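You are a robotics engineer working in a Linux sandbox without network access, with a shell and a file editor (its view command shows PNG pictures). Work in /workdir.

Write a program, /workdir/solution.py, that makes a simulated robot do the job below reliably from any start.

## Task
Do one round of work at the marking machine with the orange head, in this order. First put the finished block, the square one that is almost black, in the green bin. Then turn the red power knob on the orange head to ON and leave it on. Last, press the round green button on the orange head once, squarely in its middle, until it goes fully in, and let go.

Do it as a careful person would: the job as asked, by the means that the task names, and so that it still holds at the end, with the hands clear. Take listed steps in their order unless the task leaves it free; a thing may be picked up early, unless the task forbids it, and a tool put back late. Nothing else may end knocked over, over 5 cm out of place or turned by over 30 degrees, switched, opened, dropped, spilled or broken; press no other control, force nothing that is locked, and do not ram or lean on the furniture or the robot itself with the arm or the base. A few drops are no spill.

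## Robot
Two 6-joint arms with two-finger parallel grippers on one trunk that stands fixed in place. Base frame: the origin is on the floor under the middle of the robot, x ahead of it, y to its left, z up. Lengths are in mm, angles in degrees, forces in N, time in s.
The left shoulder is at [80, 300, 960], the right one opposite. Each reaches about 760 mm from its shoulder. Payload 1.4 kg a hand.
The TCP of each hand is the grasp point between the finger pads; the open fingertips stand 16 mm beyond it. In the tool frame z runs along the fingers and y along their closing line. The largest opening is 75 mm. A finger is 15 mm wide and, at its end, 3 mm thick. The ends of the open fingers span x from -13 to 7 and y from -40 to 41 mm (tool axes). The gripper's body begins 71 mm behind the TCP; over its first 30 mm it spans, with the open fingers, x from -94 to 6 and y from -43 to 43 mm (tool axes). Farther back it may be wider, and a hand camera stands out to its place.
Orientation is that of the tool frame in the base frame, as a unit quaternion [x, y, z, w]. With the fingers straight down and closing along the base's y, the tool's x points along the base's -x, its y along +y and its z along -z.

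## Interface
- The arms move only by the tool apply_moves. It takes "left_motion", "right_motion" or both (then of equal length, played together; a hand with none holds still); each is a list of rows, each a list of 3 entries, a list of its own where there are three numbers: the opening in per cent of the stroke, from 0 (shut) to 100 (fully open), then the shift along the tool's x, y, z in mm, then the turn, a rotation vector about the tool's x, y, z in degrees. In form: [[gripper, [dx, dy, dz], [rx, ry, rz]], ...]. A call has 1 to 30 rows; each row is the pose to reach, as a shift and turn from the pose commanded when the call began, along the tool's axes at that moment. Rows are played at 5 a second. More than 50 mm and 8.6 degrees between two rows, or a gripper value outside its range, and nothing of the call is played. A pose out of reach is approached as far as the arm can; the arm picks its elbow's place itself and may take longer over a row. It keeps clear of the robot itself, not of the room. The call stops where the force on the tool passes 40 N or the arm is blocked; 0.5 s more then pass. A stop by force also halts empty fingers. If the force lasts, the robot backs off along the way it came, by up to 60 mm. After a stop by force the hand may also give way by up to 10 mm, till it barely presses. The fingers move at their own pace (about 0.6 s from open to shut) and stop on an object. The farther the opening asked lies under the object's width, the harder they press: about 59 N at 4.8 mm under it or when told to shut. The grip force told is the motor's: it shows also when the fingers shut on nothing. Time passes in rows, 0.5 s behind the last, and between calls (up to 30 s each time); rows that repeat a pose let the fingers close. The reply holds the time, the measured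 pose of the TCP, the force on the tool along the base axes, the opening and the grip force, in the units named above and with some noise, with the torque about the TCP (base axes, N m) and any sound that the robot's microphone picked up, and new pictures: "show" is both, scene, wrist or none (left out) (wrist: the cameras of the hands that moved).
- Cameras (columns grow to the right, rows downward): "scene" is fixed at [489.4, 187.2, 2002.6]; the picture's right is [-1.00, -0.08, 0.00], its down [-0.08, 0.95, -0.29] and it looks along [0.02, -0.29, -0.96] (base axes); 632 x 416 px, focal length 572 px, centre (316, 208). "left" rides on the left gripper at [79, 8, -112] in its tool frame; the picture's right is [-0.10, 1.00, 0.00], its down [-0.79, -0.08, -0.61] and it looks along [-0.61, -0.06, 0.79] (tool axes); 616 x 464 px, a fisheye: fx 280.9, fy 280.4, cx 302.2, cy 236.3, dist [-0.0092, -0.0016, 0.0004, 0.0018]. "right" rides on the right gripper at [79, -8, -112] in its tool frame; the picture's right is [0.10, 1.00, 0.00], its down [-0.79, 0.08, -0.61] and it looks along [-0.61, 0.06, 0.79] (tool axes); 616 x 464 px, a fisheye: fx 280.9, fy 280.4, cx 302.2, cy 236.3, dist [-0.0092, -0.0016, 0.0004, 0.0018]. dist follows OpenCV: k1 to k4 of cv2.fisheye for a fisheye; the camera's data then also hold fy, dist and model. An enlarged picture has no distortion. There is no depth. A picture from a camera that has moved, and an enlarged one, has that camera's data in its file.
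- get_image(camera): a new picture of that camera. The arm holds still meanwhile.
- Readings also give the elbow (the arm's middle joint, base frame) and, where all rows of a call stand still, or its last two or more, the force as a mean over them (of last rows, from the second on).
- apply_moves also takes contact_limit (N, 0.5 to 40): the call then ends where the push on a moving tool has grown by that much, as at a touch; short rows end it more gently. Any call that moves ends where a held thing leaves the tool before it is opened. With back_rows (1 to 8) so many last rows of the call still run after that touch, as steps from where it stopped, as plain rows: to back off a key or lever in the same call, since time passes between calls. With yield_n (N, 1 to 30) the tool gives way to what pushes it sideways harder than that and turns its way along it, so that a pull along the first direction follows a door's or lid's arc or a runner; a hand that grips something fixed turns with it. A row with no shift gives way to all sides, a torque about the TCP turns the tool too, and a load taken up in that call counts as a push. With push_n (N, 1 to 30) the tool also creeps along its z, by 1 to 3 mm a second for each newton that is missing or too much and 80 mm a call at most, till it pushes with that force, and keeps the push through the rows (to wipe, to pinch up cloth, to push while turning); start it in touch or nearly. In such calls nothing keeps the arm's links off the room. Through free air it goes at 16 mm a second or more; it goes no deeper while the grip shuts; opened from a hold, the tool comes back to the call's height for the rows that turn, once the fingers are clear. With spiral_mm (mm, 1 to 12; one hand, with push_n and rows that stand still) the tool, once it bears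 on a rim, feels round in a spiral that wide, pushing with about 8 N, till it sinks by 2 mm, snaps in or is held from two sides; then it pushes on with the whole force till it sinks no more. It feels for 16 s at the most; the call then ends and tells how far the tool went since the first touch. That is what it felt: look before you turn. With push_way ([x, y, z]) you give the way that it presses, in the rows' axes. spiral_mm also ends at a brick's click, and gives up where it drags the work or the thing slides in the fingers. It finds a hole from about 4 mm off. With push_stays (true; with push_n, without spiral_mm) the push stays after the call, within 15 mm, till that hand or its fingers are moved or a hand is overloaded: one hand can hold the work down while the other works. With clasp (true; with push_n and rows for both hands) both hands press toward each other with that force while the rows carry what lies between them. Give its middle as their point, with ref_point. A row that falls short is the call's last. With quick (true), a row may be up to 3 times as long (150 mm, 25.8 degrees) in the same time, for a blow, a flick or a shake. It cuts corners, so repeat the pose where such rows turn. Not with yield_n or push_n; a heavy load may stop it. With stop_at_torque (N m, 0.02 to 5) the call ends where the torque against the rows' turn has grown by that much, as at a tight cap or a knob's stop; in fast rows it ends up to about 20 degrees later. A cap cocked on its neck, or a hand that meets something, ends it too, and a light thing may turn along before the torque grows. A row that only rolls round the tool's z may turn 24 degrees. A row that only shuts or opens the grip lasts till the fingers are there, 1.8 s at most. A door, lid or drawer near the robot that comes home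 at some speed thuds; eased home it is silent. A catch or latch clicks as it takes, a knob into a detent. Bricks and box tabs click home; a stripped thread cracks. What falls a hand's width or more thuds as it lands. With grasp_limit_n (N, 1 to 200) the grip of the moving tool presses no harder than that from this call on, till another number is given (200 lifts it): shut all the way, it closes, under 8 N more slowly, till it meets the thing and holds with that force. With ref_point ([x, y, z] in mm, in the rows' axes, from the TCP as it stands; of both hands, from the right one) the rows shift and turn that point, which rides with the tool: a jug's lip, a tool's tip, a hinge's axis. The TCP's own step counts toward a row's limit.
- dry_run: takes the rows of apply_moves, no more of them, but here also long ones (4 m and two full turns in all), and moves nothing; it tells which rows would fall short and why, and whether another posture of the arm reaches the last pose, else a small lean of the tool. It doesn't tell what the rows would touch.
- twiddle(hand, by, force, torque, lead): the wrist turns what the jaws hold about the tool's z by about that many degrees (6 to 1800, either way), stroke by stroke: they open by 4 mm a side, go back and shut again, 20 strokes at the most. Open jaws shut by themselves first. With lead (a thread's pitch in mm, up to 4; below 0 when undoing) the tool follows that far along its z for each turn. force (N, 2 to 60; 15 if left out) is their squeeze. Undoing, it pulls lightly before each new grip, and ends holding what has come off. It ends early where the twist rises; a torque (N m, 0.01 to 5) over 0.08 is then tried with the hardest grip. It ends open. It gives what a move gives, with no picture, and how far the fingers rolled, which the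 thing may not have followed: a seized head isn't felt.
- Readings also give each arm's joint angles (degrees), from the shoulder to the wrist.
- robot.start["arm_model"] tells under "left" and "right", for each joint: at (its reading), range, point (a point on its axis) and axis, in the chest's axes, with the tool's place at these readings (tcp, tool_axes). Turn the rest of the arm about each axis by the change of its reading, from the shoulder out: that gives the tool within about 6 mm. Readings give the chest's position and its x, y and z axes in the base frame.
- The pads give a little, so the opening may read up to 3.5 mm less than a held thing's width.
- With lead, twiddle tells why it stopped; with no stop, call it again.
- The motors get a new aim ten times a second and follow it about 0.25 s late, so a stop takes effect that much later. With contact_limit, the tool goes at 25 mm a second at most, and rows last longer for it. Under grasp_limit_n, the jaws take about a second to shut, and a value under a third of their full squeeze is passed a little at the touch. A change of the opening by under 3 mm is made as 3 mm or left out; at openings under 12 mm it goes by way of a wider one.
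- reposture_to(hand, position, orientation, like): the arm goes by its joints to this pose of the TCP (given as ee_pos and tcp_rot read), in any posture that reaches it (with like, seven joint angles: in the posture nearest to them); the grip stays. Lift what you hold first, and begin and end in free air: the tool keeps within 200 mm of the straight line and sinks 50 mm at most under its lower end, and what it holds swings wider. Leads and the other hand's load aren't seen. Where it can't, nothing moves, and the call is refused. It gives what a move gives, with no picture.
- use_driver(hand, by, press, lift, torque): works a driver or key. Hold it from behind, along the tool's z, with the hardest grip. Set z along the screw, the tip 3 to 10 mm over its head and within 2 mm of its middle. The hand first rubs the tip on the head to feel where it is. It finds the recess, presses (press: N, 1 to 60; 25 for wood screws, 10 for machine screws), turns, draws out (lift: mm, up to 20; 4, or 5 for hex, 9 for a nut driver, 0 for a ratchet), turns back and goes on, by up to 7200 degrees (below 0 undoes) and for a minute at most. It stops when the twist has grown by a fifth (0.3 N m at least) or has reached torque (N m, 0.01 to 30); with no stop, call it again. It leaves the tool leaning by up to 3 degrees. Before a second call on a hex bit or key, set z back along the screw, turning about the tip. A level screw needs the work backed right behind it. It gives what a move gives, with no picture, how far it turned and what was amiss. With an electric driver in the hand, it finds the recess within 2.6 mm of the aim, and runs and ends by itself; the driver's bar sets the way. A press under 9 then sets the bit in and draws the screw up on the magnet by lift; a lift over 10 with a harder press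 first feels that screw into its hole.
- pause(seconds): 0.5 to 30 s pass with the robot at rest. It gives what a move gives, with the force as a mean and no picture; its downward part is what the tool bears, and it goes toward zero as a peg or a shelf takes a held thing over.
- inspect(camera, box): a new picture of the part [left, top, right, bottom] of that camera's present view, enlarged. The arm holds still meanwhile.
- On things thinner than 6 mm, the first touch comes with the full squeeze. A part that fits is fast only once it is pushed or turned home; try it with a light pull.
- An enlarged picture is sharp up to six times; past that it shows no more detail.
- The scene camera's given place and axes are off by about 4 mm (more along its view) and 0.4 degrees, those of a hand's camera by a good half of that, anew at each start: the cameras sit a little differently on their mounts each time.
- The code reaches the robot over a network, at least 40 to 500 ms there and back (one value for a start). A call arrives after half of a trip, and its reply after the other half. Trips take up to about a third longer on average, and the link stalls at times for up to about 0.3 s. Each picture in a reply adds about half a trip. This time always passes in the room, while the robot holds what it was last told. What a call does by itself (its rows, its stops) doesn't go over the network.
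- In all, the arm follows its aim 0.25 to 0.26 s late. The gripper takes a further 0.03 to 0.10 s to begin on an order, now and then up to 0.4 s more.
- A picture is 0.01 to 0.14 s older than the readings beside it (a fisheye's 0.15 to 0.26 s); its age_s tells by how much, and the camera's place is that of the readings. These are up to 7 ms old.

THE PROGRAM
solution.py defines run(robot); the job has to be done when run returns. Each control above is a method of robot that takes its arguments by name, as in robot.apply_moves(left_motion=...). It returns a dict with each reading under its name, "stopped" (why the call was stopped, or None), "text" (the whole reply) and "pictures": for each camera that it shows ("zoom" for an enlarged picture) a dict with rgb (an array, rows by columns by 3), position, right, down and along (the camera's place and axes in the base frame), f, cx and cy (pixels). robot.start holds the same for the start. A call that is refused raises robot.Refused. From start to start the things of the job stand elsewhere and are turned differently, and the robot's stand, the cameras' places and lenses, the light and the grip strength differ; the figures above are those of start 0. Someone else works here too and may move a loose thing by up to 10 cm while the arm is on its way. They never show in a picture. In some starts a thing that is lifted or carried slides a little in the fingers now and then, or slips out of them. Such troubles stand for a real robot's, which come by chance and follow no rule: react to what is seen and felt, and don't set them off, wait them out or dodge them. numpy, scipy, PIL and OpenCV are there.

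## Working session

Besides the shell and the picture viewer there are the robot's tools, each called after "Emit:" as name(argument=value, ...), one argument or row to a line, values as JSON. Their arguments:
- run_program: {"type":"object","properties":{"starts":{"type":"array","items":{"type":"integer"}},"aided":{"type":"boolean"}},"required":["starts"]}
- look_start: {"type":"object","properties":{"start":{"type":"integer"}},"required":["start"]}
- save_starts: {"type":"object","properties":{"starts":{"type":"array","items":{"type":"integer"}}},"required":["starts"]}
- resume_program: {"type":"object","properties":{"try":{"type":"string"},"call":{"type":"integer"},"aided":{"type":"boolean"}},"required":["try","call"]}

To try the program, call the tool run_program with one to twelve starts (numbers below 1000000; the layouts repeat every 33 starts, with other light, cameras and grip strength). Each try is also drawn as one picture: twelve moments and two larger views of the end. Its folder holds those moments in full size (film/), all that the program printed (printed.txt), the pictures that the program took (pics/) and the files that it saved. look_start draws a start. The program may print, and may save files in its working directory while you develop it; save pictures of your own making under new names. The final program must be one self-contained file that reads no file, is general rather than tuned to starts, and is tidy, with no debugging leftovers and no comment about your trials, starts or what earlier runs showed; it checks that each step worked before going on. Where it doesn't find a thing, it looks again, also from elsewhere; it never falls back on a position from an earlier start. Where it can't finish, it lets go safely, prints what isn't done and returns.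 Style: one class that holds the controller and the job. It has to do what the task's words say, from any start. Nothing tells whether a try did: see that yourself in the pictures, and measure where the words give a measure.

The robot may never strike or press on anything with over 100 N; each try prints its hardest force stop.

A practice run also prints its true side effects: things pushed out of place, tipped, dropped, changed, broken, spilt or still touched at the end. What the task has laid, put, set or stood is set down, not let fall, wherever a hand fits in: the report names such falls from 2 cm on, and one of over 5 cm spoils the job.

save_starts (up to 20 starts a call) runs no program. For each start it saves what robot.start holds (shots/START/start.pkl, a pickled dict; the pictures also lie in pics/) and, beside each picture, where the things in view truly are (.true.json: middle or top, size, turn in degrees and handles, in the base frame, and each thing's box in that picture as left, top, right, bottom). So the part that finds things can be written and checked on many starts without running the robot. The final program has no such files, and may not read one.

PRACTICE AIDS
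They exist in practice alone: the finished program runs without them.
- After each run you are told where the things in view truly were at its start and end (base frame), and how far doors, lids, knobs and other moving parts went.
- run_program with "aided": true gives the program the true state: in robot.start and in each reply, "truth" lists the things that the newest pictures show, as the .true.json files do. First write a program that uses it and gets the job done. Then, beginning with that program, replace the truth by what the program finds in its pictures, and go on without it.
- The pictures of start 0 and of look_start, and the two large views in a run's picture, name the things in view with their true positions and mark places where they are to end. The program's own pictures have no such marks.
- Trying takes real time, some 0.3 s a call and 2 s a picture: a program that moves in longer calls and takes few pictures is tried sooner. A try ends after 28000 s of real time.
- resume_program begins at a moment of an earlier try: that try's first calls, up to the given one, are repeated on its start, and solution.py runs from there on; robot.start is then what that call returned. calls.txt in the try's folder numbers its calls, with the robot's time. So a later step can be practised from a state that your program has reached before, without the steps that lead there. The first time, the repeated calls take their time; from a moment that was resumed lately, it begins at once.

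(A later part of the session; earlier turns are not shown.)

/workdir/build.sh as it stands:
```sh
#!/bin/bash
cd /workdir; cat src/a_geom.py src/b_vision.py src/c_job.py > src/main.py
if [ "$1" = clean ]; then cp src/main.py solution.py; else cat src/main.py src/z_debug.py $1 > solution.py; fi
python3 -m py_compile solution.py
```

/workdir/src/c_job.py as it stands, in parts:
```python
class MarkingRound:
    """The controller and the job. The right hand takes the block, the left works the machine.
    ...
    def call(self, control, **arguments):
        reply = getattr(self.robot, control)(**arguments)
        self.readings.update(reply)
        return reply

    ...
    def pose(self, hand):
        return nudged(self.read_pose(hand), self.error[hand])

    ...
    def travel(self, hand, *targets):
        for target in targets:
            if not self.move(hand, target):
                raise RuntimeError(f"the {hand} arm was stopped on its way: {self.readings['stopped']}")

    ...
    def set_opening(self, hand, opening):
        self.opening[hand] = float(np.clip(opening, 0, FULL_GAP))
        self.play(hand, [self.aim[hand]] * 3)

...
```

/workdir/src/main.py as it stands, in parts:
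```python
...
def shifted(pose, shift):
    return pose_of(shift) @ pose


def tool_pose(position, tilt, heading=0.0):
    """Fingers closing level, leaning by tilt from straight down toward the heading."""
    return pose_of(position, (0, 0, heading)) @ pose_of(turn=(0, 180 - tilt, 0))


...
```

```bash
cd /workdir; grep -v "fit #.*find_" runs/005_start0/trace.txt | sed 's/<put_block_in_bin//; s/<run//; s/  */ /g; s/\[ /[/g' | cut -c1-175
```

```text
 find_machine [662.5 98.3 1087.2] h-0.2
 find_bin [773. -224.4 842.6] h0.0
 darkness 0.24
 find_block [565.1 -302.6 856.8] h6.7
#6 t5.1 travel r to [398.1 -299.3 974.7] miss [-1.2 0.1 -5.7 -0. 1. 0. ] lead [1.2 -0.1 5.7] F [-0. -1. -2.] g 75.1
 plan_grip [563.1 -302.8 863.8] tilt 35 h7
#8 t9.0 travel<reach_for_block<pick_block r to [534.7 -306.2 954.7] miss [1.1 0.7 1.9 0.1 -0.1 -0.1] lead [0.1 -0.8 3.7] F [4. 1. 1.] g 75.1
 fit #9 check_mount<sight<sight_block dark 0.57 [-5.5 1.3 3.7 0. 0. 0. ]
 fit #9 sight<sight_block<reach_for_block dark 0.98 [-10. -1.2 -9.1 1.7 0.6 -1.5]
 sight True error [-10. -1.2 -9.1 1.7 0.6 -1.5] at [525.8 -306.7 947.5]
#10 t11.4 settle<reach_for_block<pick_block r to [549.5 -304.4 907.4] miss [-3. -2.1 5.7 0.2 -0.5 -0.1] lead [3.1 1.4 -1.9] F [-4. -1. -0.] g 75.1
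#11 t12.6 settle<reach_for_block<pick_block r to [549.5 -304.4 907.4] miss [1. -0.7 0.4 -0.1 -0.4 -0. ] lead [2.1 2.1 -2.3] F [-4. -1. -1.] g 75.1
 fit #12 check_mount<sight<sight_block dark 0.46 [-5.6 1.2 4.7 0. 0. 0. ]
 fit #12 sight<sight_block<reach_for_block dark 0.94 [0.9 -2.8 0.3 0.1 0.3 -0.1]
 sight True error [-9.1 -4. -8.8 1.8 0.9 -1.6] at [551.4 -307.9 908.1]
#13 t14.8 settle<reach_for_block<pick_block r to [556.3 -303.6 885.6] miss [3.8 0.7 4.5 -0. -0.8 0.2] lead [-1.7 1.3 -6.8] F [-1. 0. 2.] g 75.1
#14 t16.0 settle<reach_for_block<pick_block r to [556.3 -303.6 885.6] miss [1.7 0.2 -0.1 -0. -0.3 0.1] lead [-3.3 1.1 -6.7] F [1. -1. 2.] g 75.1
 fit #15 check_mount<sight<sight_block dark 0.52 [-5.4 1.2 2.7 0. 0. 0. ]
 fit #15 sight<sight_block<reach_for_block dark 0.96 [0.6 0.3 -0.1 -0.1 0.2 0.1]
 sight True error [-8.5 -3.7 -8.9 1.8 1.1 -1.5] at [558.6 -303.1 885.4]
#16 t18.0 settle<reach_for_block<pick_block r to [563.1 -302.8 863.8] miss [-3. -0.1 -2.1 -0. 0.9 -0.1] lead [-0.3 1.2 -4.6] F [-2. -0. 1.] g 75.1
#17 t19.2 settle<reach_for_block<pick_block r to [563.1 -302.8 863.8] miss [0.8 -0.1 -0.4 0. -0.1 -0.1] lead [-1. 1.4 -4.2] F [-0. -0. 1.] g 75.1
 fit #18 check_mount<sight<sight_block dark 0.56 [-5.5 1.2 3.1 0. 0. 0. ]
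 fit #18 sight<sight_block<reach_for_block dark 0.94 [0.4 -0.4 -0. -0.1 -0.1 -0.1]
 sight True error [-8.1 -4.1 -8.9 1.7 1.1 -1.6] at [564.3 -303.3 863.4]
#20 t23.2 pick_block r to [564.3 -302.8 893.5] miss [-14.2 -0.3 -26.9 -0. 4.4 0.2] lead [13.2 1.2 22.6] F [-5. 0. -5.] g 50.0
 plan_release [718. -234.4 869.2] tilt 48 h0
#21 t26.4 carry_to_bin r to [550.1 -303.1 991.7] miss [2.4 0. 2.5 0.1 0.4 -0.1] lead [10.8 1.2 20.1] F [-10. -0. -9.] g 50.0
#22 t28.6 settle<carry_to_bin r to [598. -234.4 991.7] miss [-3.5 -1.2 -21. -1.1 3.5 0.5] lead [14.3 2.4 41.1] F [5. 1. -2.] g 50.0
#23 t29.9 settle<carry_to_bin r to [598. -234.4 991.7] miss [0.6 -0.2 -15.8 -0.3 0.7 -0.1] lead [13.7 2.7 45.8] F [8. 1. -5.] g 50.0
#24 t31.1 settle<carry_to_bin r to [598. -234.4 991.7] miss [-0.7 -0.5 -16.4 -0.1 -0.1 0.1] lead [14.4 3.2 46.4] F [6. -0. -5.] g 50.0
#25 t32.3 settle<carry_to_bin r to [598. -234.4 991.7] miss [-0.5 -0. -16.5 0.1 -0.1 0.2] lead [14.9 3.3 46.5] F [5. 0. -3.] g 50.0
#26 t33.6 settle<carry_to_bin r to [598. -234.4 991.7] miss [-0.1 0.1 -16. -0. -0.3 -0.1] lead [15. 3.2 46. ] F [6. 1. -3.] g 50.0
 fit #27 sight<sight_bin<carry_to_bin green 0.87 [0.8 -2.3 -7.4 -0. -0.1 0.8]
 sight True error [-7.3 -6.4 -16.4 1.7 1. -0.8] at [598.7 -236.6 968.2]
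 plan_release [716.1 -234.4 869.2] tilt 48 h0
#28 t36.8 settle<carry_to_bin r to [672.4 -234.4 981.7] miss [0.2 3.9 -7.2 0.2 -1.3 0.1] lead [14.7 -0.7 37.2] F [-16. -1. -9.] g 50.0
#29 t38.0 settle<carry_to_bin r to [672.4 -234.4 981.7] miss [1.3 0.5 -6.9 0.2 -0.2 -0.1] lead [13.4 -1.1 36.9] F [4. 1. -2.] g 50.0
#30 t39.3 settle<carry_to_bin r to [672.4 -234.4 981.7] miss [-0.1 -0.5 -13.7 0.1 0.7 -0.2] lead [13.5 -0.6 43.7] F [4. 1. -4.] g 50.0
#31 t40.5 settle<carry_to_bin r to [672.4 -234.4 981.7] miss [0. -0.5 -22.2 -0.1 0.9 0.1] lead [13.4 -0.1 52.2] F [10. 1. -2.] g 50.0
#32 t41.7 settle<carry_to_bin r to [672.4 -234.4 981.7] miss [-0.6 -0.5 -25.5 -0.1 0.7 0. ] lead [14. 0.5 55.5] F [11. 2. -3.] g 50.0
 fit #33 sight<sight_bin<carry_to_bin green 0.80 [0.3 2.8 0.4 -0.2 0.6 0. ]
 sight True error [-7. -3.6 -15.9 1.4 1.6 -0.8] at [672.2 -232.1 956.7]
 plan_release [719.4 -234.4 869.2] tilt 48 h0
#34 t44.2 settle<carry_to_bin r to [678.9 -234.4 976.7] miss [-1.7 1.7 -27.3 0. -0. 0. ] lead [15.7 -1.2 57.3] F [8. 2. -3.] g 50.0
#35 t45.7 settle<carry_to_bin r to [678.9 -234.4 976.7] miss [0.2 -0.5 -22.2 0.2 -0.7 -0. ] lead [15.6 -0.7 52.2] F [-4. 0. -7.] g 50.0
#36 t46.9 settle<carry_to_bin r to [678.9 -234.4 976.7] miss [1.1 -0.6 -7.6 0.1 -1.5 -0.2] lead [14.5 -0.2 37.6] F [-7. -1. -7.] g 50.0
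#37 t48.5 settle<carry_to_bin r to [695.2 -234.4 941.7] miss [-3. 0.9 -9.9 -0.1 0.3 0.1] lead [17.5 -1.1 39.9] F [-9. -1. -6.] g 50.0
#38 t49.6 settle<carry_to_bin r to [695.2 -234.4 941.7] miss [0.9 1. -9. 0. -0.1 0.1] lead [16.7 -2.1 39. ] F [-11. -1. -7.] g 50.0
#39 t50.8 settle<carry_to_bin r to [695.2 -234.4 941.7] miss [1.3 0.1 -8.5 -0.1 -0.1 -0. ] lead [15.4 -2.2 38.5] F [2. 1. -4.] g 50.0
#40 t52.5 settle<carry_to_bin r to [706.7 -234.4 911.7] miss [-2.5 -1.4 -4.6 -0.1 -0. -0.3] lead [17.9 -0.8 34.6] F [2. -0. -3.] g 50.0
#41 t53.7 settle<carry_to_bin r to [706.7 -234.4 911.7] miss [-0.6 -1. -10.5 0.1 0.2 -0.1] lead [18.5 0.2 40.5] F [-10. -1. -6.] g 50.0
#42 t55.0 settle<carry_to_bin r to [706.7 -234.4 911.7] miss [0.7 -1. -9.2 0.1 -0. -0.2] lead [17.8 1.2 39.2] F [-10. -1. -6.] g 50.0
#43 t56.6 settle<carry_to_bin r to [719.4 -234.4 869.2] miss [-1.3 0.4 -0.7 -0.1 -0.6 -0. ] lead [19.1 0.8 30.7] F [-10. -0. -3.] g 50.0
#45 t59.8 travel<carry_to_bin r to [706.7 -234.4 911.7] miss [4.4 -0.5 9.3 0. -1.5 0. ] lead [0.1 -0.4 0.7] F [-5. -0. -2.] g 59.9
#46 t61.1 travel<carry_to_bin r to [695.2 -234.4 941.7] miss [-0.6 -1.5 -8.8 -0.1 0.6 0.1] lead [0.8 1. 9.5] F [6. 1. -1.] g 59.9
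#47 t62.6 travel<carry_to_bin r to [678.9 -234.4 976.7] miss [1.4 -1.7 -2.3 -0.1 0.4 0.2] lead [-0.6 2.7 11.9] F [5. -0. -1.] g 59.9
#48 t64.2 travel<carry_to_bin r to [599.4 -234.4 986.7] miss [1.4 -0.2 5.7 -0.1 -0.1 -0.2] lead [-2. 2.9 6.2] F [4. -1. 2.] g 59.9
#49 t66.9 travel r to [400. -330. 1020.] miss [3.3 2.4 6.4 -0.1 -1.5 -0.3] lead [-5.3 0.5 -0.2] F [3. 2. 1.] g 59.9
#50 t68.9 travel<switch_on l to [400. 300. 1000.] miss [-0.2 -0.3 -2.5 0.2 0.5 -0.2] lead [0.1 0.4 2.4] F [6. 0. 2.] g 75.1
#51 t72.4 travel<read_knob<switch_on l to [551.5 78.6 1108.2] miss [-3.4 1.5 1.5 -0.3 -0.5 -0. ] lead [3.5 -1.1 0.9] F [-2. 2. 1.] g 75.1
 fit #52 check_mount<sight<sight_panel dark 0.79 [-3.9 0.4 5.6 0. 0. 0. ]
 fit #52 sight<sight_panel<read_knob orange 0.80 [-19.2 -1.6 0.2 2. -0.7 0.4]
 sight True error [-19.2 -1.6 0.2 2. -0.7 0.4] at [528.9 78.5 1109.9]
 knob_angle 2.02
#54 t76.7 settle<turn_knob<switch_on l to [589. 98.6 1083.2] miss [0.4 -2.8 0.9 0.4 -0.1 0.1] lead [3.3 1.4 -1.4] F [-4. 2. -1.] g 40.0
#55 t77.9 settle<turn_knob<switch_on l to [589. 98.6 1083.2] miss [2.1 -0.6 1.5 0.1 -0.3 -0.2] lead [1.1 2. -2.8] F [0. -1. 2.] g 40.0
 fit #56 sight<sight_panel<turn_knob orange 0.77 [-0.6 -0.7 -1.8 0. -0.5 -0.7]
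 sight True error [-19.8 -2.4 -1.7 2. -1.2 -0.3] at [590.6 97.2 1082.8]
#57 t80.0 settle<turn_knob<switch_on l to [606. 98.6 1083.2] miss [-1. 0.9 0.9 -0.2 -0.5 -0.1] lead [2.2 1.2 -3.8] F [-1. -1. 1.] g 40.0
 fit #58 sight<sight_panel<turn_knob orange 0.75 [0.7 0.1 -0.1 -0. 0. -0.4]
 sight True error [-19.1 -2.3 -1.8 2. -1.2 -0.7] at [605.7 99.5 1084. ]
#59 t82.0 settle<turn_knob<switch_on l to [631. 98.5 1083.2] miss [-1.2 0.8 -0.6 -0.3 0.2 0. ] lead [3.4 0.3 -3.2] F [-6. 2. -0.] g 40.0
#61 t85.5 turn_knob<switch_on l to [631. 99.5 1083.4] miss [-0.9 -0. -1. -0.3 0.5 -0.4] lead [4. 0.8 -1.9] F [-10. 4. -3.] g 10.7
#62 t87.0 turn_knob<switch_on l to [631. 100.5 1083.8] miss [-0.9 -0.8 -2.2 0.6 0.6 -0.1] lead [4.9 1.6 0.3] F [-11. 6. 0.] g 10.7
#63 t88.7 turn_knob<switch_on l to [631.1 101.3 1084.5] miss [-0.6 -1.2 -2.8 -0.2 0.9 0.2] lead [5.4 2.8 3.1] F [-12. 4. 0.] g 10.7
#64 t90.3 turn_knob<switch_on l to [631.1 101.9 1085.4] miss [0.1 -1.6 -3.8 0.1 0.6 0.4] lead [5.3 4.4 6.8] F [-7. 2. 0.] g 10.7
#65 t91.9 turn_knob<switch_on l to [631.1 102.3 1086.4] miss [0.3 -1.6 -4.8 0. 0.3 0.3] lead [5. 5.9 11.6] F [-9. 3. -0.] g 10.7
 TEXT heard: click
#66 t93.5 turn_knob<switch_on l to [631.1 102.3 1087.5] miss [0.4 -1.1 -5.3 -3.7 0.4 0.2] lead [4.6 7.1 17. ] F [-4. -2. -0.] g 10.7
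#68 t96.6 travel<turn_knob<switch_on l to [578.3 102.3 1091.1] miss [6.8 5.4 3.3 0.1 -0.8 -0.3] lead [-4. 0.8 4.7] F [5. -3. 1.] g 40.0
#69 t100.8 travel<read_knob<switch_on l to [551.5 78.6 1108.2] miss [-2.4 -2.7 1.9 0.4 -0.4 0.2] lead [-1.5 3.5 2.7] F [2. -3. 0.] g 40.0
 fit #70 sight<sight_panel<read_knob orange 0.84 [-0.8 -1.8 1.1 0.1 0.5 0.8]
 sight True error [-19.9 -4.1 -0.7 2.1 -0.7 0. ] at [548.3 74.1 1111.2]
 knob_angle 84.59
#72 t106.9 settle<turn_knob<switch_on l to [589.1 102.4 1086.8] miss [-3.3 1.7 8.3 -0.7 -0.3 0.1] lead [1.7 1.7 -5.6] F [-1. 0. 1.] g 40.0
#73 t108.1 settle<turn_knob<switch_on l to [589.1 102.4 1086.8] miss [-0.2 0.4 -3.1 0.1 0.4 0. ] lead [1.9 1.3 -2.5] F [-3. 0. 0.] g 40.0
#74 t109.3 settle<turn_knob<switch_on l to [589.1 102.4 1086.8] miss [0. 0.4 -2.1 0. 0.2 0.1] lead [1.9 0.9 -0.4] F [-4. 1. 0.] g 40.0
 fit #75 sight<sight_panel<turn_knob orange 0.81 [-0. 5. 4.3 -0.4 -0.4 -0.1]
 sight True error [-20. 1. 3.6 1.7 -1.1 -0.1] at [589. 107.9 1089. ]
#76 t111.3 settle<turn_knob<switch_on l to [606.1 102.4 1086.8] miss [-1.4 -0.1 5.1 -0.1 -1. 0. ] lead [3.4 1.1 -5.5] F [-6. 4. -0.] g 40.0
#77 t112.5 settle<turn_knob<switch_on l to [606.1 102.4 1086.8] miss [0.9 -0.1 -1.2 0.1 0. 0.1] lead [2.5 1.2 -4.3] F [-4. 2. 0.] g 40.0
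 fit #78 sight<sight_panel<turn_knob orange 0.75 [0.5 -0.1 0.3 0.1 0.3 -0. ]
 sight True error [-19.5 0.9 4. 1.8 -0.8 -0.1] at [607.4 102.2 1086. ]
#79 t114.5 settle<turn_knob<switch_on l to [631.1 102.3 1086.8] miss [0.5 1.2 0.3 0.2 0.3 0.2] lead [2. 0. -4.6] F [-5. 3. -0.] g 40.0
#81 t117.4 turn_knob<switch_on l to [631.1 102.3 1086.9] miss [0.6 -0.4 -0.1 -0.6 0.5 -0.3] lead [0.7 0.4 -4.5] F [-4. 3. -0.] g 10.7
#82 t118.6 turn_knob<switch_on l to [631.1 102.3 1087. ] miss [0.7 -0.1 -0.2 0.7 0.4 -0.1] lead [0. 0.5 -4.4] F [-3. 3. 2.] g 10.7
#83 t119.8 turn_knob<switch_on l to [631.1 102.3 1087.2] miss [0.2 -0.9 -0.3 0.3 0.1 -0.3] lead [-0.2 1.3 -4.1] F [1. 2. 2.] g 10.7
#84 t121.0 turn_knob<switch_on l to [631.1 102.3 1087.3] miss [0.2 -0.7 -0.3 -1.1 0.2 -0.3] lead [-0.4 2. -3.8] F [1. 0. 4.] g 10.7
#85 t122.2 turn_knob<switch_on l to [631.1 102.3 1087.4] miss [0.2 -1.2 -0.5 -2.6 0.1 -0.3] lead [-0.6 3.2 -3.3] F [-6. 4. 2.] g 11.1
#86 t123.5 turn_knob<switch_on l to [631.1 102.3 1087.5] miss [0.2 -0.7 -0.2 -3.6 -0.6 -0.2] lead [-0.8 3.8 -3.1] F [2. -1. 4.] g 11.1
#88 t126.5 travel<turn_knob<switch_on l to [575.2 104.9 1093. ] miss [3.1 -0.9 -13.4 0.6 1. 0.3] lead [-2.9 1.7 4.6] F [5. -2. -1.] g 40.3
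#89 t131.0 travel<read_knob<switch_on l to [551.5 78.6 1108.2] miss [-0.8 -0.8 1.4 0.3 -0.2 0.4] lead [-2. 2.4 3.2] F [2. -3. -1.] g 40.3
 fit #90 sight<sight_panel<read_knob orange 0.81 [-0.6 -5.2 -5. 0.3 0. 0.3]
 sight True error [-20.1 -4.3 -1. 2.1 -0.8 0.1] at [550. 72.6 1104.6]
 knob_angle 84.97
#92 t137.1 settle<turn_knob<switch_on l to [589.1 102.4 1086.9] miss [-3.8 1.3 7.1 -0.7 -0.4 0.1] lead [1.8 1. -3.9] F [-2. 1. 1.] g 40.3
#93 t138.4 settle<turn_knob<switch_on l to [589.1 102.4 1086.9] miss [-0.4 0.2 -1.1 -0. 0.2 -0.4] lead [2.3 0.8 -2.8] F [-2. 0. 1.] g 40.3
 fit #94 sight<sight_panel<turn_knob orange 0.81 [0.4 5.4 4.3 -0.4 -0.5 -0.2]
 sight True error [-19.7 1.1 3.3 1.8 -1.3 -0. ] at [589. 108.1 1090.1]
#95 t140.5 settle<turn_knob<switch_on l to [606.1 102.4 1086.9] miss [0.1 0.6 0.1 -0.2 -0.6 -0. ] lead [2.1 0.2 -2.9] F [-4. 3. -0.] g 40.3
 fit #96 sight<sight_panel<turn_knob orange 0.77 [0.2 -0.4 0.6 -0.1 0.4 -0.1]
 sight True error [-19.5 0.6 3.9 1.7 -0.9 -0.2] at [606.4 102.5 1087.5]
#97 t142.5 settle<turn_knob<switch_on l to [631.1 102.3 1086.9] miss [0.2 0.5 0. 0.2 -0. 0.5] lead [1.9 -0.3 -2.9] F [-5. 2. -0.] g 40.3
#99 t145.5 turn_knob<switch_on l to [631.1 102.3 1087. ] miss [0.4 0.4 0. -0.3 0.2 0.3] lead [1.4 -0.9 -3. ] F [-5. 2. 0.] g 10.7
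#100 t146.7 turn_knob<switch_on l to [631.1 102.3 1087.1] miss [0.2 0.5 0.2 0. 0.3 0.4] lead [1.2 -1.4 -3.2] F [1. -2. 1.] g 10.7
#101 t147.9 turn_knob<switch_on l to [631.1 102.3 1087.2] miss [0.2 0.2 0. -0. 0.3 0.3] lead [0.9 -1.6 -3.3] F [-0. -1. 1.] g 10.7
#102 t149.2 turn_knob<switch_on l to [631.1 102.3 1087.3] miss [0.1 0.2 0. -1.2 0. 0.1] lead [0.8 -1.8 -3.3] F [2. -2. 3.] g 11.1
#103 t150.4 turn_knob<switch_on l to [631.1 102.3 1087.4] miss [0. 0.1 -0.1 -2.4 -0.2 -0.2] lead [0.8 -1.9 -3.2] F [1. -1. 2.] g 11.1
#104 t151.6 turn_knob<switch_on l to [631.1 102.3 1087.5] miss [0. -0.3 -0.3 -3.5 -0.3 -0.3] lead [0.8 -1.6 -2.9] F [2. -2. 3.] g 11.1
#106 t154.7 travel<turn_knob<switch_on l to [576.4 100.9 1092.6] miss [2.9 -1.9 -11. 0.5 0.9 -0.7] lead [-2.4 1.7 2.7] F [5. -4. 0.] g 40.0
#107 t159.1 travel<read_knob<switch_on l to [551.5 78.6 1108.2] miss [-0.2 -2. 1. 0.5 -0.6 0. ] lead [-2.2 3.7 1.8] F [4. -4. 1.] g 40.0
 fit #108 sight<sight_panel<read_knob orange 0.86 [-0.4 -4.3 -5. 0.4 0.1 0.1]
 sight True error [-19.9 -3.7 -1.1 2.1 -0.8 -0.1] at [550.9 72.2 1104.2]
 knob_angle 85.10
#110 t163.7 settle<press_button l to [592.3 -1.6 1073.2] miss [-3.3 4.9 7.4 0.1 -0.6 0.3] lead [1.5 -1.7 -4.6] F [-4. 4. -1.] g 0.0
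#111 t165.0 settle<press_button l to [592.3 -1.6 1073.2] miss [0.7 0.5 -0.7 0.1 0. 0.1] lead [0.8 -2.2 -3.9] F [-4. 3. -1.] g 0.0
 fit #112 sight<sight_panel<press_button orange 0.58 [1.2 3.2 -1.7 0.1 -0.3 -0.1]
 sight True error [-18.7 -0.5 -2.8 2.2 -1.1 -0.2] at [594.2 2.1 1070.8]
#113 t167.1 settle<press_button l to [614.3 -1.6 1073.2] miss [-2.3 -2.2 0.8 -0. -0.3 -0. ] lead [3. 0.1 -4.8] F [-8. 6. -1.] g 0.0
#114 t168.4 settle<press_button l to [614.3 -1.6 1073.2] miss [0.5 -0.5 0.2 -0.2 0.4 0.2] lead [2.5 0.6 -5. ] F [-6. 4. -1.] g 0.0
 fit #115 sight<sight_panel<press_button orange 0.65 [-1.2 -3.3 -0.4 -0. -0.4 0.1]
 sight True error [-19.9 -3.7 -3.2 2.1 -1.4 -0.1] at [613.6 -5.4 1073. ]
#116 t170.3 settle<press_button l to [626.3 -1.6 1073.2] miss [0. -0.4 0.3 -0.1 0. -0.3] lead [2.5 1. -5.3] F [-5. 3. -1.] g 0.0
 fit #117 sight<sight_panel<press_button orange 0.60 [1.2 -0.1 0.1 -0.1 0.2 0.4]
 sight True error [-18.7 -3.9 -3. 2. -1.2 0.3] at [627.5 -2.2 1073.7]
#118 t172.2 settle<press_button l to [628.3 -1.6 1073.2] miss [-0.1 -0.4 -0. 0. 0.1 0.2] lead [2.6 1.4 -5.3] F [-3. 2. -0.] g 0.0
 TEXT heard: click
 fit #120 sight<sight_panel<press_button orange 0.58 [-2. -0.2 1.4 0.1 0.7 -0.4]
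 sight True error [-20.7 -4.1 -1.6 2.1 -0.5 -0.1] at [633.5 -2.4 1073.8]
#121 t177.2 travel<press_button l to [572.3 -1.5 1073.2] miss [25.8 2.6 -13.8 -1.8 -1.6 -2.1] lead [-30.5 -1.1 9.3] F [5. -4. -0.] g 0.0
#122 t180.6 travel<press_button l to [450. 300. 1080.] miss [-0.3 -4.5 10.3 -0.9 -1.3 -0.6] lead [-29.7 3.5 -1. ] F [3. -0. 1.] g 0.0
```

View /workdir/runs/005_start0/film.png

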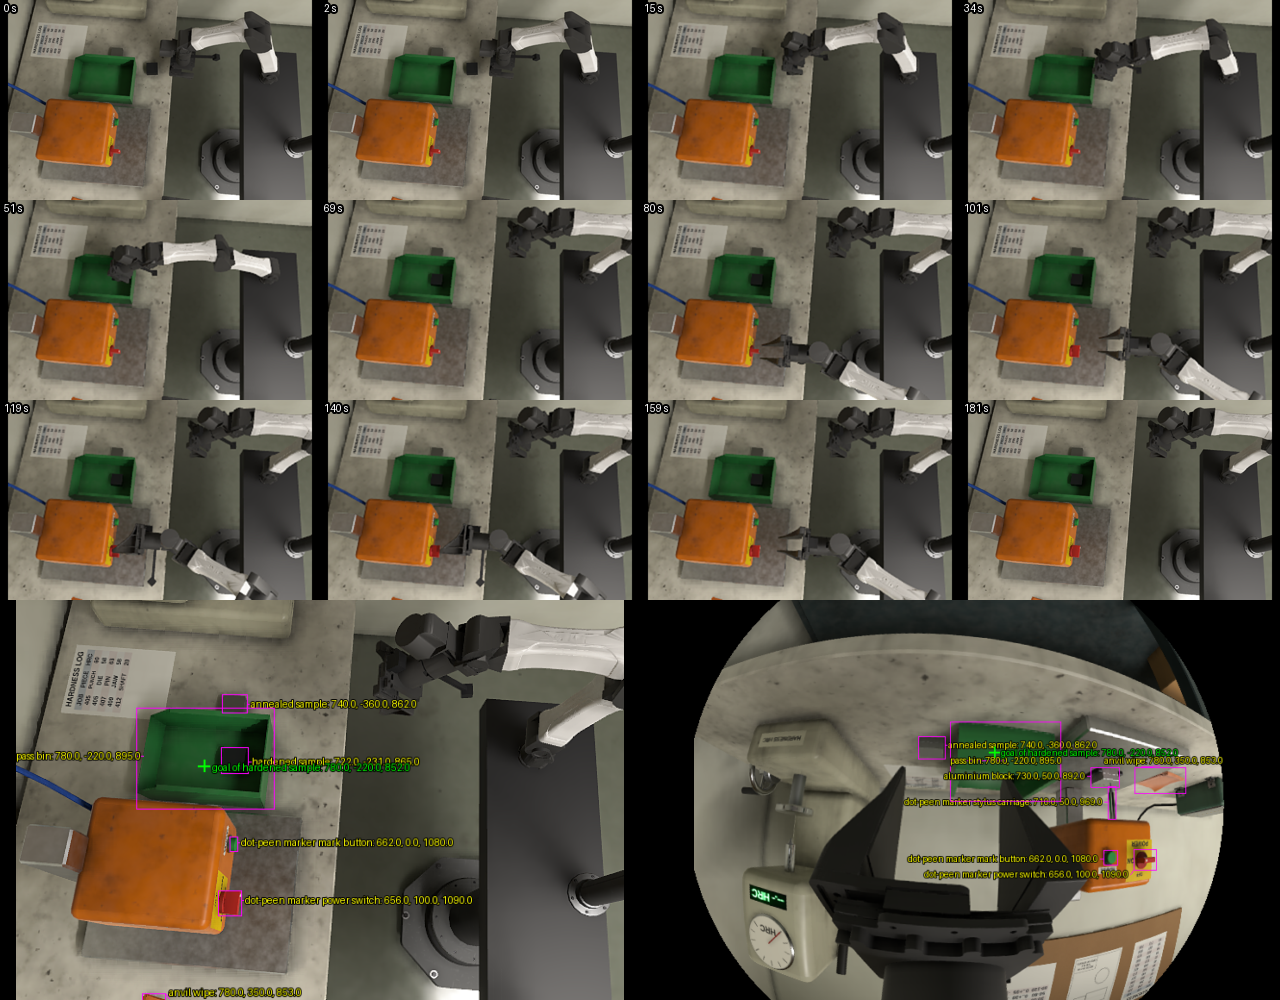

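```bash
cd /workdir; cat > dev/e3.py <<'E'

def run(robot):
    m = MarkingRound(robot)
    for hand, s in (('left', 1), ('right', -1)):
        m.travel(hand, shifted(m.pose(hand), (0, 0, 70)), tool_pose((470, s * 420, 930), 12))
        for gap in (75, 36):
            m.set_opening(hand, gap)
            m.call('inspect', camera=hand, box=[190, 130, 420, 360])
    _pickle.dump(dict(start=robot.start, log=_LOG), open('log.pkl', 'wb'))
E
./build.sh dev/e3.py
```

```text
(no output)
```

Emit:
run_program(
  starts=[0,1,2,3,4,5],
  aided=true,
)

```text
start 0: the program ran to its end; ended at 15 s after 12 calls; force stops 0; side effects: none; picture: runs/006_start0/film.png
truly, at the start (base frame, mm): hardened sample middle [573.0, -299.0, 862.0], turned -173.0 degrees; pass bin top [780.0, -220.0, 852.0], turned 90.0 degrees; dot-peen marker power switch middle [656.0, 100.0, 1090.0], turned to 0.0 degrees (shut 0.0, open 90.0); dot-peen marker mark button middle [662.0, 0.0, 1080.0], slid to -0.0 (shut 0.0, open 5.0); annealed sample middle [740.0, -360.0, 862.0], turned 90.0 degrees; pass bin middle [780.0, -220.0, 895.0], turned 90.0 degrees; anvil wipe middle [780.0, 350.0, 853.0], its own corners [[839.0, 268.0, 851.0], [841.0, 274.0, 853.0], [838.0, 275.0, 854.0], [833.0, 272.0, 856.0]], 27% lying open; dot-peen marker stylus carriage middle [710.0, 50.0, 969.0], slid to 0.0 (shut -16.0, open 16.0); aluminium block middle [730.0, 50.0, 892.0], turned 90.0 degrees; demagnetiser power switch middle [616.0, 690.0, 898.0], turned to 0.0 degrees (shut 0.0, open 90.0)
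truly, at the end (base frame, mm): hardened sample middle [573.0, -299.0, 862.0], turned -173.0 degrees; pass bin top [780.0, -220.0, 852.0], turned 90.0 degrees; dot-peen marker power switch middle [656.0, 100.0, 1090.0], turned to 0.0 degrees (shut 0.0, open 90.0); dot-peen marker mark button middle [662.0, 0.0, 1080.0], slid to -0.0 (shut 0.0, open 5.0); annealed sample middle [740.0, -360.0, 862.0], turned 90.0 degrees; demagnetiser power switch middle [616.0, 690.0, 898.0], turned to 0.0 degrees (shut 0.0, open 90.0); anvil wipe middle [780.0, 350.0, 853.0], its own corners [[839.0, 268.0, 851.0], [841.0, 274.0, 853.0], [838.0, 275.0, 854.0], [833.0, 272.0, 856.0]], 27% lying open; hardness tester anvil middle [730.0, -650.0, 987.0], slid to 0.0 (shut 0.0, open 28.0); pass bin middle [780.0, -220.0, 895.0], turned 90.0 degrees; dot-peen marker stylus carriage middle [710.0, 50.0, 969.0], slid to 0.0 (shut -16.0, open 16.0)
truly, parts that move: dot-peen marker power switch turns from 0 (shut) to 90 (open) degrees: 0 at the start, 0 to 0 on the way, 0 at the end; dot-peen marker mark button slides from 0 (shut) to 5 (open) mm: -0 at the start, -0 to -0 on the way, -0 at the end; dot-peen marker stylus carriage slides from -16 (shut) to 16 (open) mm: 0 at the start, 0 to 0 on the way, 0 at the end; demagnetiser power switch turns from 0 (shut) to 90 (open) degrees: 0 at the start, 0 to 0 on the way, 0 at the end; hardness tester anvil slides from 0 (shut) to 28 (open) mm: 0 at the start, 0 to 0 on the way, 0 at the end

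start 1: the program ran to its end; ended at 16 s after 12 calls; force stops 0; side effects: none; picture: runs/006_start1/film.png
truly, at the start (base frame, mm): hardened sample middle [586.0, -192.0, 862.0], turned -1.0 degrees; pass bin top [780.0, -170.0, 852.0], turned 90.0 degrees; dot-peen marker power switch middle [656.0, 150.0, 1090.0], turned to 0.0 degrees (shut 0.0, open 90.0); dot-peen marker mark button middle [662.0, 50.0, 1080.0], slid to -0.0 (shut 0.0, open 5.0); annealed sample middle [740.0, -310.0, 862.0], turned 90.0 degrees; dot-peen marker stylus carriage middle [710.0, 100.0, 969.0], slid to 0.0 (shut -16.0, open 16.0); aluminium block middle [730.0, 100.0, 892.0], turned 90.0 degrees; pass bin middle [780.0, -170.0, 895.0], turned 90.0 degrees; anvil wipe middle [780.0, 400.0, 853.0], its own corners [[839.0, 318.0, 851.0], [841.0, 324.0, 853.0], [838.0, 325.0, 854.0], [833.0, 322.0, 856.0]], 27% lying open
truly, at the end (base frame, mm): hardened sample middle [586.0, -192.0, 862.0], turned -1.0 degrees; pass bin top [780.0, -170.0, 852.0], turned 90.0 degrees; dot-peen marker power switch middle [656.0, 150.0, 1090.0], turned to 0.0 degrees (shut 0.0, open 90.0); dot-peen marker mark button middle [662.0, 50.0, 1080.0], slid to -0.0 (shut 0.0, open 5.0); annealed sample middle [740.0, -310.0, 862.0], turned 90.0 degrees; hardness tester anvil middle [730.0, -600.0, 987.0], slid to 0.0 (shut 0.0, open 28.0); anvil wipe middle [780.0, 400.0, 853.0], its own corners [[839.0, 318.0, 851.0], [841.0, 324.0, 853.0], [838.0, 325.0, 854.0], [833.0, 322.0, 856.0]], 27% lying open; demagnetiser power switch middle [616.0, 740.0, 898.0], turned to 0.0 degrees (shut 0.0, open 90.0); pass bin middle [780.0, -170.0, 895.0], turned 90.0 degrees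; dot-peen marker stylus carriage middle [710.0, 100.0, 969.0], slid to 0.0 (shut -16.0, open 16.0); aluminium block middle [730.0, 100.0, 892.0], turned 90.0 degrees; hardness tester anvil handwheel middle [760.0, -739.0, 924.0], turned to 0.0 degrees (shut 0.0, open 720.0)
truly, parts that move: dot-peen marker power switch turns from 0 (shut) to 90 (open) degrees: 0 at the start, 0 to 0 on the way, 0 at the end; dot-peen marker mark button slides from 0 (shut) to 5 (open) mm: -0 at the start, -0 to -0 on the way, -0 at the end; dot-peen marker stylus carriage slides from -16 (shut) to 16 (open) mm: 0 at the start, 0 to 0 on the way, 0 at the end; demagnetiser power switch turns from 0 (shut) to 90 (open) degrees: 0 at the start, 0 to 0 on the way, 0 at the end; hardness tester anvil slides from 0 (shut) to 28 (open) mm: 0 at the start, 0 to 0 on the way, 0 at the end; hardness tester anvil handwheel turns from 0 (shut) to 720 (open) degrees: 0 at the start, 0 to 0 on the way, 0 at the end

start 2: the program ran to its end; ended at 14 s after 12 calls; force stops 0; side effects: none; picture: runs/006_start2/film.png
truly, at the start (base frame, mm): hardened sample middle [581.0, -113.0, 862.0], turned 57.0 degrees; pass bin top [780.0, -170.0, 852.0], turned 90.0 degrees; dot-peen marker power switch middle [656.0, 150.0, 1090.0], turned to 0.0 degrees (shut 0.0, open 90.0); dot-peen marker mark button middle [662.0, 50.0, 1080.0], slid to -0.0 (shut 0.0, open 5.0); annealed sample middle [740.0, -310.0, 862.0], turned 90.0 degrees; dot-peen marker stylus carriage middle [710.0, 100.0, 969.0], slid to 0.0 (shut -16.0, open 16.0); aluminium block middle [730.0, 100.0, 892.0], turned 90.0 degrees; pass bin middle [780.0, -170.0, 895.0], turned 90.0 degrees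; anvil wipe middle [780.0, 400.0, 853.0], its own corners [[839.0, 318.0, 851.0], [841.0, 324.0, 853.0], [838.0, 325.0, 854.0], [833.0, 322.0, 856.0]], 27% lying open
truly, at the end (base frame, mm): hardened sample middle [581.0, -113.0, 862.0], turned 57.0 degrees; pass bin top [780.0, -170.0, 852.0], turned 90.0 degrees; dot-peen marker power switch middle [656.0, 150.0, 1090.0], turned to 0.0 degrees (shut 0.0, open 90.0); dot-peen marker mark button middle [662.0, 50.0, 1080.0], slid to -0.0 (shut 0.0, open 5.0); annealed sample middle [740.0, -310.0, 862.0], turned 90.0 degrees; hardness tester anvil middle [730.0, -600.0, 987.0], slid to 0.0 (shut 0.0, open 28.0); anvil wipe middle [780.0, 400.0, 853.0], its own corners [[839.0, 318.0, 851.0], [841.0, 324.0, 853.0], [838.0, 325.0, 854.0], [833.0, 322.0, 856.0]], 27% lying open; demagnetiser power switch middle [616.0, 740.0, 898.0], turned to 0.0 degrees (shut 0.0, open 90.0); pass bin middle [780.0, -170.0, 895.0], turned 90.0 degrees; dot-peen marker stylus carriage middle [710.0, 100.0, 969.0], slid to 0.0 (shut -16.0, open 16.0); aluminium block middle [730.0, 100.0, 892.0], turned 90.0 degrees; hardness tester anvil handwheel middle [760.0, -739.0, 924.0], turned to 0.0 degrees (shut 0.0, open 720.0)
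truly, parts that move: dot-peen marker power switch turns from 0 (shut) to 90 (open) degrees: 0 at the start, 0 to 0 on the way, 0 at the end; dot-peen marker mark button slides from 0 (shut) to 5 (open) mm: -0 at the start, -0 to -0 on the way, -0 at the end; dot-peen marker stylus carriage slides from -16 (shut) to 16 (open) mm: 0 at the start, 0 to 0 on the way, 0 at the end; demagnetiser power switch turns from 0 (shut) to 90 (open) degrees: 0 at the start, 0 to 0 on the way, 0 at the end; hardness tester anvil slides from 0 (shut) to 28 (open) mm: 0 at the start, 0 to 0 on the way, 0 at the end; hardness tester anvil handwheel turns from 0 (shut) to 720 (open) degrees: 0 at the start, 0 to 0 on the way, 0 at the end

start 3: the program ran to its end; ended at 13 s after 12 calls; force stops 0; side effects: none; picture: runs/006_start3/film.png
truly, at the start (base frame, mm): hardened sample middle [520.0, -4.0, 862.0], turned -153.0 degrees; pass bin top [780.0, -120.0, 852.0], turned 90.0 degrees; dot-peen marker power switch middle [656.0, 200.0, 1090.0], turned to 0.0 degrees (shut 0.0, open 90.0); dot-peen marker mark button middle [662.0, 100.0, 1080.0], slid to -0.0 (shut 0.0, open 5.0); annealed sample middle [740.0, -260.0, 862.0], turned 90.0 degrees; dot-peen marker stylus carriage middle [710.0, 150.0, 969.0], slid to 0.0 (shut -16.0, open 16.0); aluminium block middle [730.0, 150.0, 892.0], turned 90.0 degrees; anvil wipe middle [780.0, 450.0, 853.0], its own corners [[839.0, 368.0, 851.0], [841.0, 374.0, 853.0], [838.0, 375.0, 854.0], [833.0, 372.0, 856.0]], 27% lying open; pass bin middle [780.0, -120.0, 895.0], turned 90.0 degrees; hardness tester anvil middle [730.0, -550.0, 987.0], slid to 0.0 (shut 0.0, open 28.0)
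truly, at the end (base frame, mm): hardened sample middle [520.0, -4.0, 862.0], turned -153.0 degrees; pass bin top [780.0, -120.0, 852.0], turned 90.0 degrees; dot-peen marker power switch middle [656.0, 200.0, 1090.0], turned to 0.0 degrees (shut 0.0, open 90.0); dot-peen marker mark button middle [662.0, 100.0, 1080.0], slid to -0.0 (shut 0.0, open 5.0); hardness tester anvil middle [730.0, -550.0, 987.0], slid to 0.0 (shut 0.0, open 28.0); annealed sample middle [740.0, -260.0, 862.0], turned 90.0 degrees; anvil wipe middle [780.0, 450.0, 853.0], its own corners [[839.0, 368.0, 851.0], [841.0, 374.0, 853.0], [838.0, 375.0, 854.0], [833.0, 372.0, 856.0]], 27% lying open; dot-peen marker stylus carriage middle [710.0, 150.0, 969.0], slid to 0.0 (shut -16.0, open 16.0); aluminium block middle [730.0, 150.0, 892.0], turned 90.0 degrees; hardness tester anvil handwheel middle [760.0, -689.0, 924.0], turned to 0.0 degrees (shut 0.0, open 720.0); demagnetiser power switch middle [616.0, 790.0, 898.0], turned to 0.0 degrees (shut 0.0, open 90.0); pass bin middle [780.0, -120.0, 895.0], turned 90.0 degrees
truly, parts that move: dot-peen marker power switch turns from 0 (shut) to 90 (open) degrees: 0 at the start, 0 to 0 on the way, 0 at the end; dot-peen marker mark button slides from 0 (shut) to 5 (open) mm: -0 at the start, -0 to -0 on the way, -0 at the end; dot-peen marker stylus carriage slides from -16 (shut) to 16 (open) mm: 0 at the start, 0 to 0 on the way, 0 at the end; hardness tester anvil slides from 0 (shut) to 28 (open) mm: 0 at the start, 0 to 0 on the way, 0 at the end; demagnetiser power switch turns from 0 (shut) to 90 (open) degrees: 0 at the start, 0 to 0 on the way, 0 at the end; hardness tester anvil handwheel turns from 0 (shut) to 720 (open) degrees: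 0 at the start, 0 to 0 on the way, 0 at the end

start 4: the program ran to its end; ended at 17 s after 12 calls; force stops 0; side effects: none; picture: runs/006_start4/film.png
truly, at the start (base frame, mm): hardened sample middle [527.0, -54.0, 862.0], turned 11.0 degrees; pass bin top [780.0, -170.0, 852.0], turned 90.0 degrees; dot-peen marker power switch middle [656.0, 150.0, 1090.0], turned to 0.0 degrees (shut 0.0, open 90.0); dot-peen marker mark button middle [662.0, 50.0, 1080.0], slid to -0.0 (shut 0.0, open 5.0); annealed sample middle [740.0, -310.0, 862.0], turned 90.0 degrees; dot-peen marker stylus carriage middle [710.0, 100.0, 969.0], slid to 0.0 (shut -16.0, open 16.0); aluminium block middle [730.0, 100.0, 892.0], turned 90.0 degrees; pass bin middle [780.0, -170.0, 895.0], turned 90.0 degrees; anvil wipe middle [780.0, 400.0, 853.0], its own corners [[839.0, 318.0, 851.0], [841.0, 324.0, 853.0], [838.0, 325.0, 854.0], [833.0, 322.0, 856.0]], 27% lying open
truly, at the end (base frame, mm): hardened sample middle [527.0, -54.0, 862.0], turned 11.0 degrees; pass bin top [780.0, -170.0, 852.0], turned 90.0 degrees; dot-peen marker power switch middle [656.0, 150.0, 1090.0], turned to 0.0 degrees (shut 0.0, open 90.0); dot-peen marker mark button middle [662.0, 50.0, 1080.0], slid to -0.0 (shut 0.0, open 5.0); annealed sample middle [740.0, -310.0, 862.0], turned 90.0 degrees; hardness tester anvil middle [730.0, -600.0, 987.0], slid to 0.0 (shut 0.0, open 28.0); anvil wipe middle [780.0, 400.0, 853.0], its own corners [[839.0, 318.0, 851.0], [841.0, 324.0, 853.0], [838.0, 325.0, 854.0], [833.0, 322.0, 856.0]], 27% lying open; demagnetiser power switch middle [616.0, 740.0, 898.0], turned to 0.0 degrees (shut 0.0, open 90.0); pass bin middle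 [780.0, -170.0, 895.0], turned 90.0 degrees; dot-peen marker stylus carriage middle [710.0, 100.0, 969.0], slid to 0.0 (shut -16.0, open 16.0); aluminium block middle [730.0, 100.0, 892.0], turned 90.0 degrees; hardness tester anvil handwheel middle [760.0, -739.0, 924.0], turned to 0.0 degrees (shut 0.0, open 720.0)
truly, parts that move: dot-peen marker power switch turns from 0 (shut) to 90 (open) degrees: 0 at the start, 0 to 0 on the way, 0 at the end; dot-peen marker mark button slides from 0 (shut) to 5 (open) mm: -0 at the start, -0 to -0 on the way, -0 at the end; dot-peen marker stylus carriage slides from -16 (shut) to 16 (open) mm: 0 at the start, 0 to 0 on the way, 0 at the end; demagnetiser power switch turns from 0 (shut) to 90 (open) degrees: 0 at the start, 0 to 0 on the way, 0 at the end; hardness tester anvil slides from 0 (shut) to 28 (open) mm: 0 at the start, 0 to 0 on the way, 0 at the end; hardness tester anvil handwheel turns from 0 (shut) to 720 (open) degrees: 0 at the start, 0 to 0 on the way, 0 at the end

start 5: the program ran to its end; ended at 15 s after 12 calls; force stops 0; side effects: none; picture: runs/006_start5/film.png
truly, at the start (base frame, mm): hardened sample middle [588.0, -226.0, 862.0], turned 177.0 degrees; pass bin top [780.0, -170.0, 852.0], turned 90.0 degrees; dot-peen marker power switch middle [656.0, 150.0, 1090.0], turned to 0.0 degrees (shut 0.0, open 90.0); dot-peen marker mark button middle [662.0, 50.0, 1080.0], slid to -0.0 (shut 0.0, open 5.0); annealed sample middle [740.0, -310.0, 862.0], turned 90.0 degrees; dot-peen marker stylus carriage middle [710.0, 100.0, 969.0], slid to 0.0 (shut -16.0, open 16.0); pass bin middle [780.0, -170.0, 895.0], turned 90.0 degrees; aluminium block middle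 [730.0, 100.0, 892.0], turned 90.0 degrees; anvil wipe middle [780.0, 400.0, 853.0], its own corners [[839.0, 318.0, 851.0], [841.0, 324.0, 853.0], [838.0, 325.0, 854.0], [833.0, 322.0, 856.0]], 27% lying open
truly, at the end (base frame, mm): hardened sample middle [588.0, -226.0, 862.0], turned 177.0 degrees; pass bin top [780.0, -170.0, 852.0], turned 90.0 degrees; dot-peen marker power switch middle [656.0, 150.0, 1090.0], turned to 0.0 degrees (shut 0.0, open 90.0); dot-peen marker mark button middle [662.0, 50.0, 1080.0], slid to -0.0 (shut 0.0, open 5.0); annealed sample middle [740.0, -310.0, 862.0], turned 90.0 degrees; hardness tester anvil middle [730.0, -600.0, 987.0], slid to 0.0 (shut 0.0, open 28.0); anvil wipe middle [780.0, 400.0, 853.0], its own corners [[839.0, 318.0, 851.0], [841.0, 324.0, 853.0], [838.0, 325.0, 854.0], [833.0, 322.0, 856.0]], 27% lying open; demagnetiser power switch middle [616.0, 740.0, 898.0], turned to 0.0 degrees (shut 0.0, open 90.0); pass bin middle [780.0, -170.0, 895.0], turned 90.0 degrees; dot-peen marker stylus carriage middle [710.0, 100.0, 969.0], slid to 0.0 (shut -16.0, open 16.0); aluminium block middle [730.0, 100.0, 892.0], turned 90.0 degrees; hardness tester anvil handwheel middle [760.0, -739.0, 924.0], turned to 0.0 degrees (shut 0.0, open 720.0)
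truly, parts that move: dot-peen marker power switch turns from 0 (shut) to 90 (open) degrees: 0 at the start, 0 to 0 on the way, 0 at the end; dot-peen marker mark button slides from 0 (shut) to 5 (open) mm: -0 at the start, -0 to -0 on the way, -0 at the end; dot-peen marker stylus carriage slides from -16 (shut) to 16 (open) mm: 0 at the start, 0 to 0 on the way, 0 at the end; demagnetiser power switch turns from 0 (shut) to 90 (open) degrees: 0 at the start, 0 to 0 on the way, 0 at the end; hardness tester anvil slides from 0 (shut) to 28 (open) mm: 0 at the start, 0 to 0 on the way, 0 at the end; hardness tester anvil handwheel turns from 0 (shut) to 720 (open) degrees: 0 at the start, 0 to 0 on the way, 0 at the end
```

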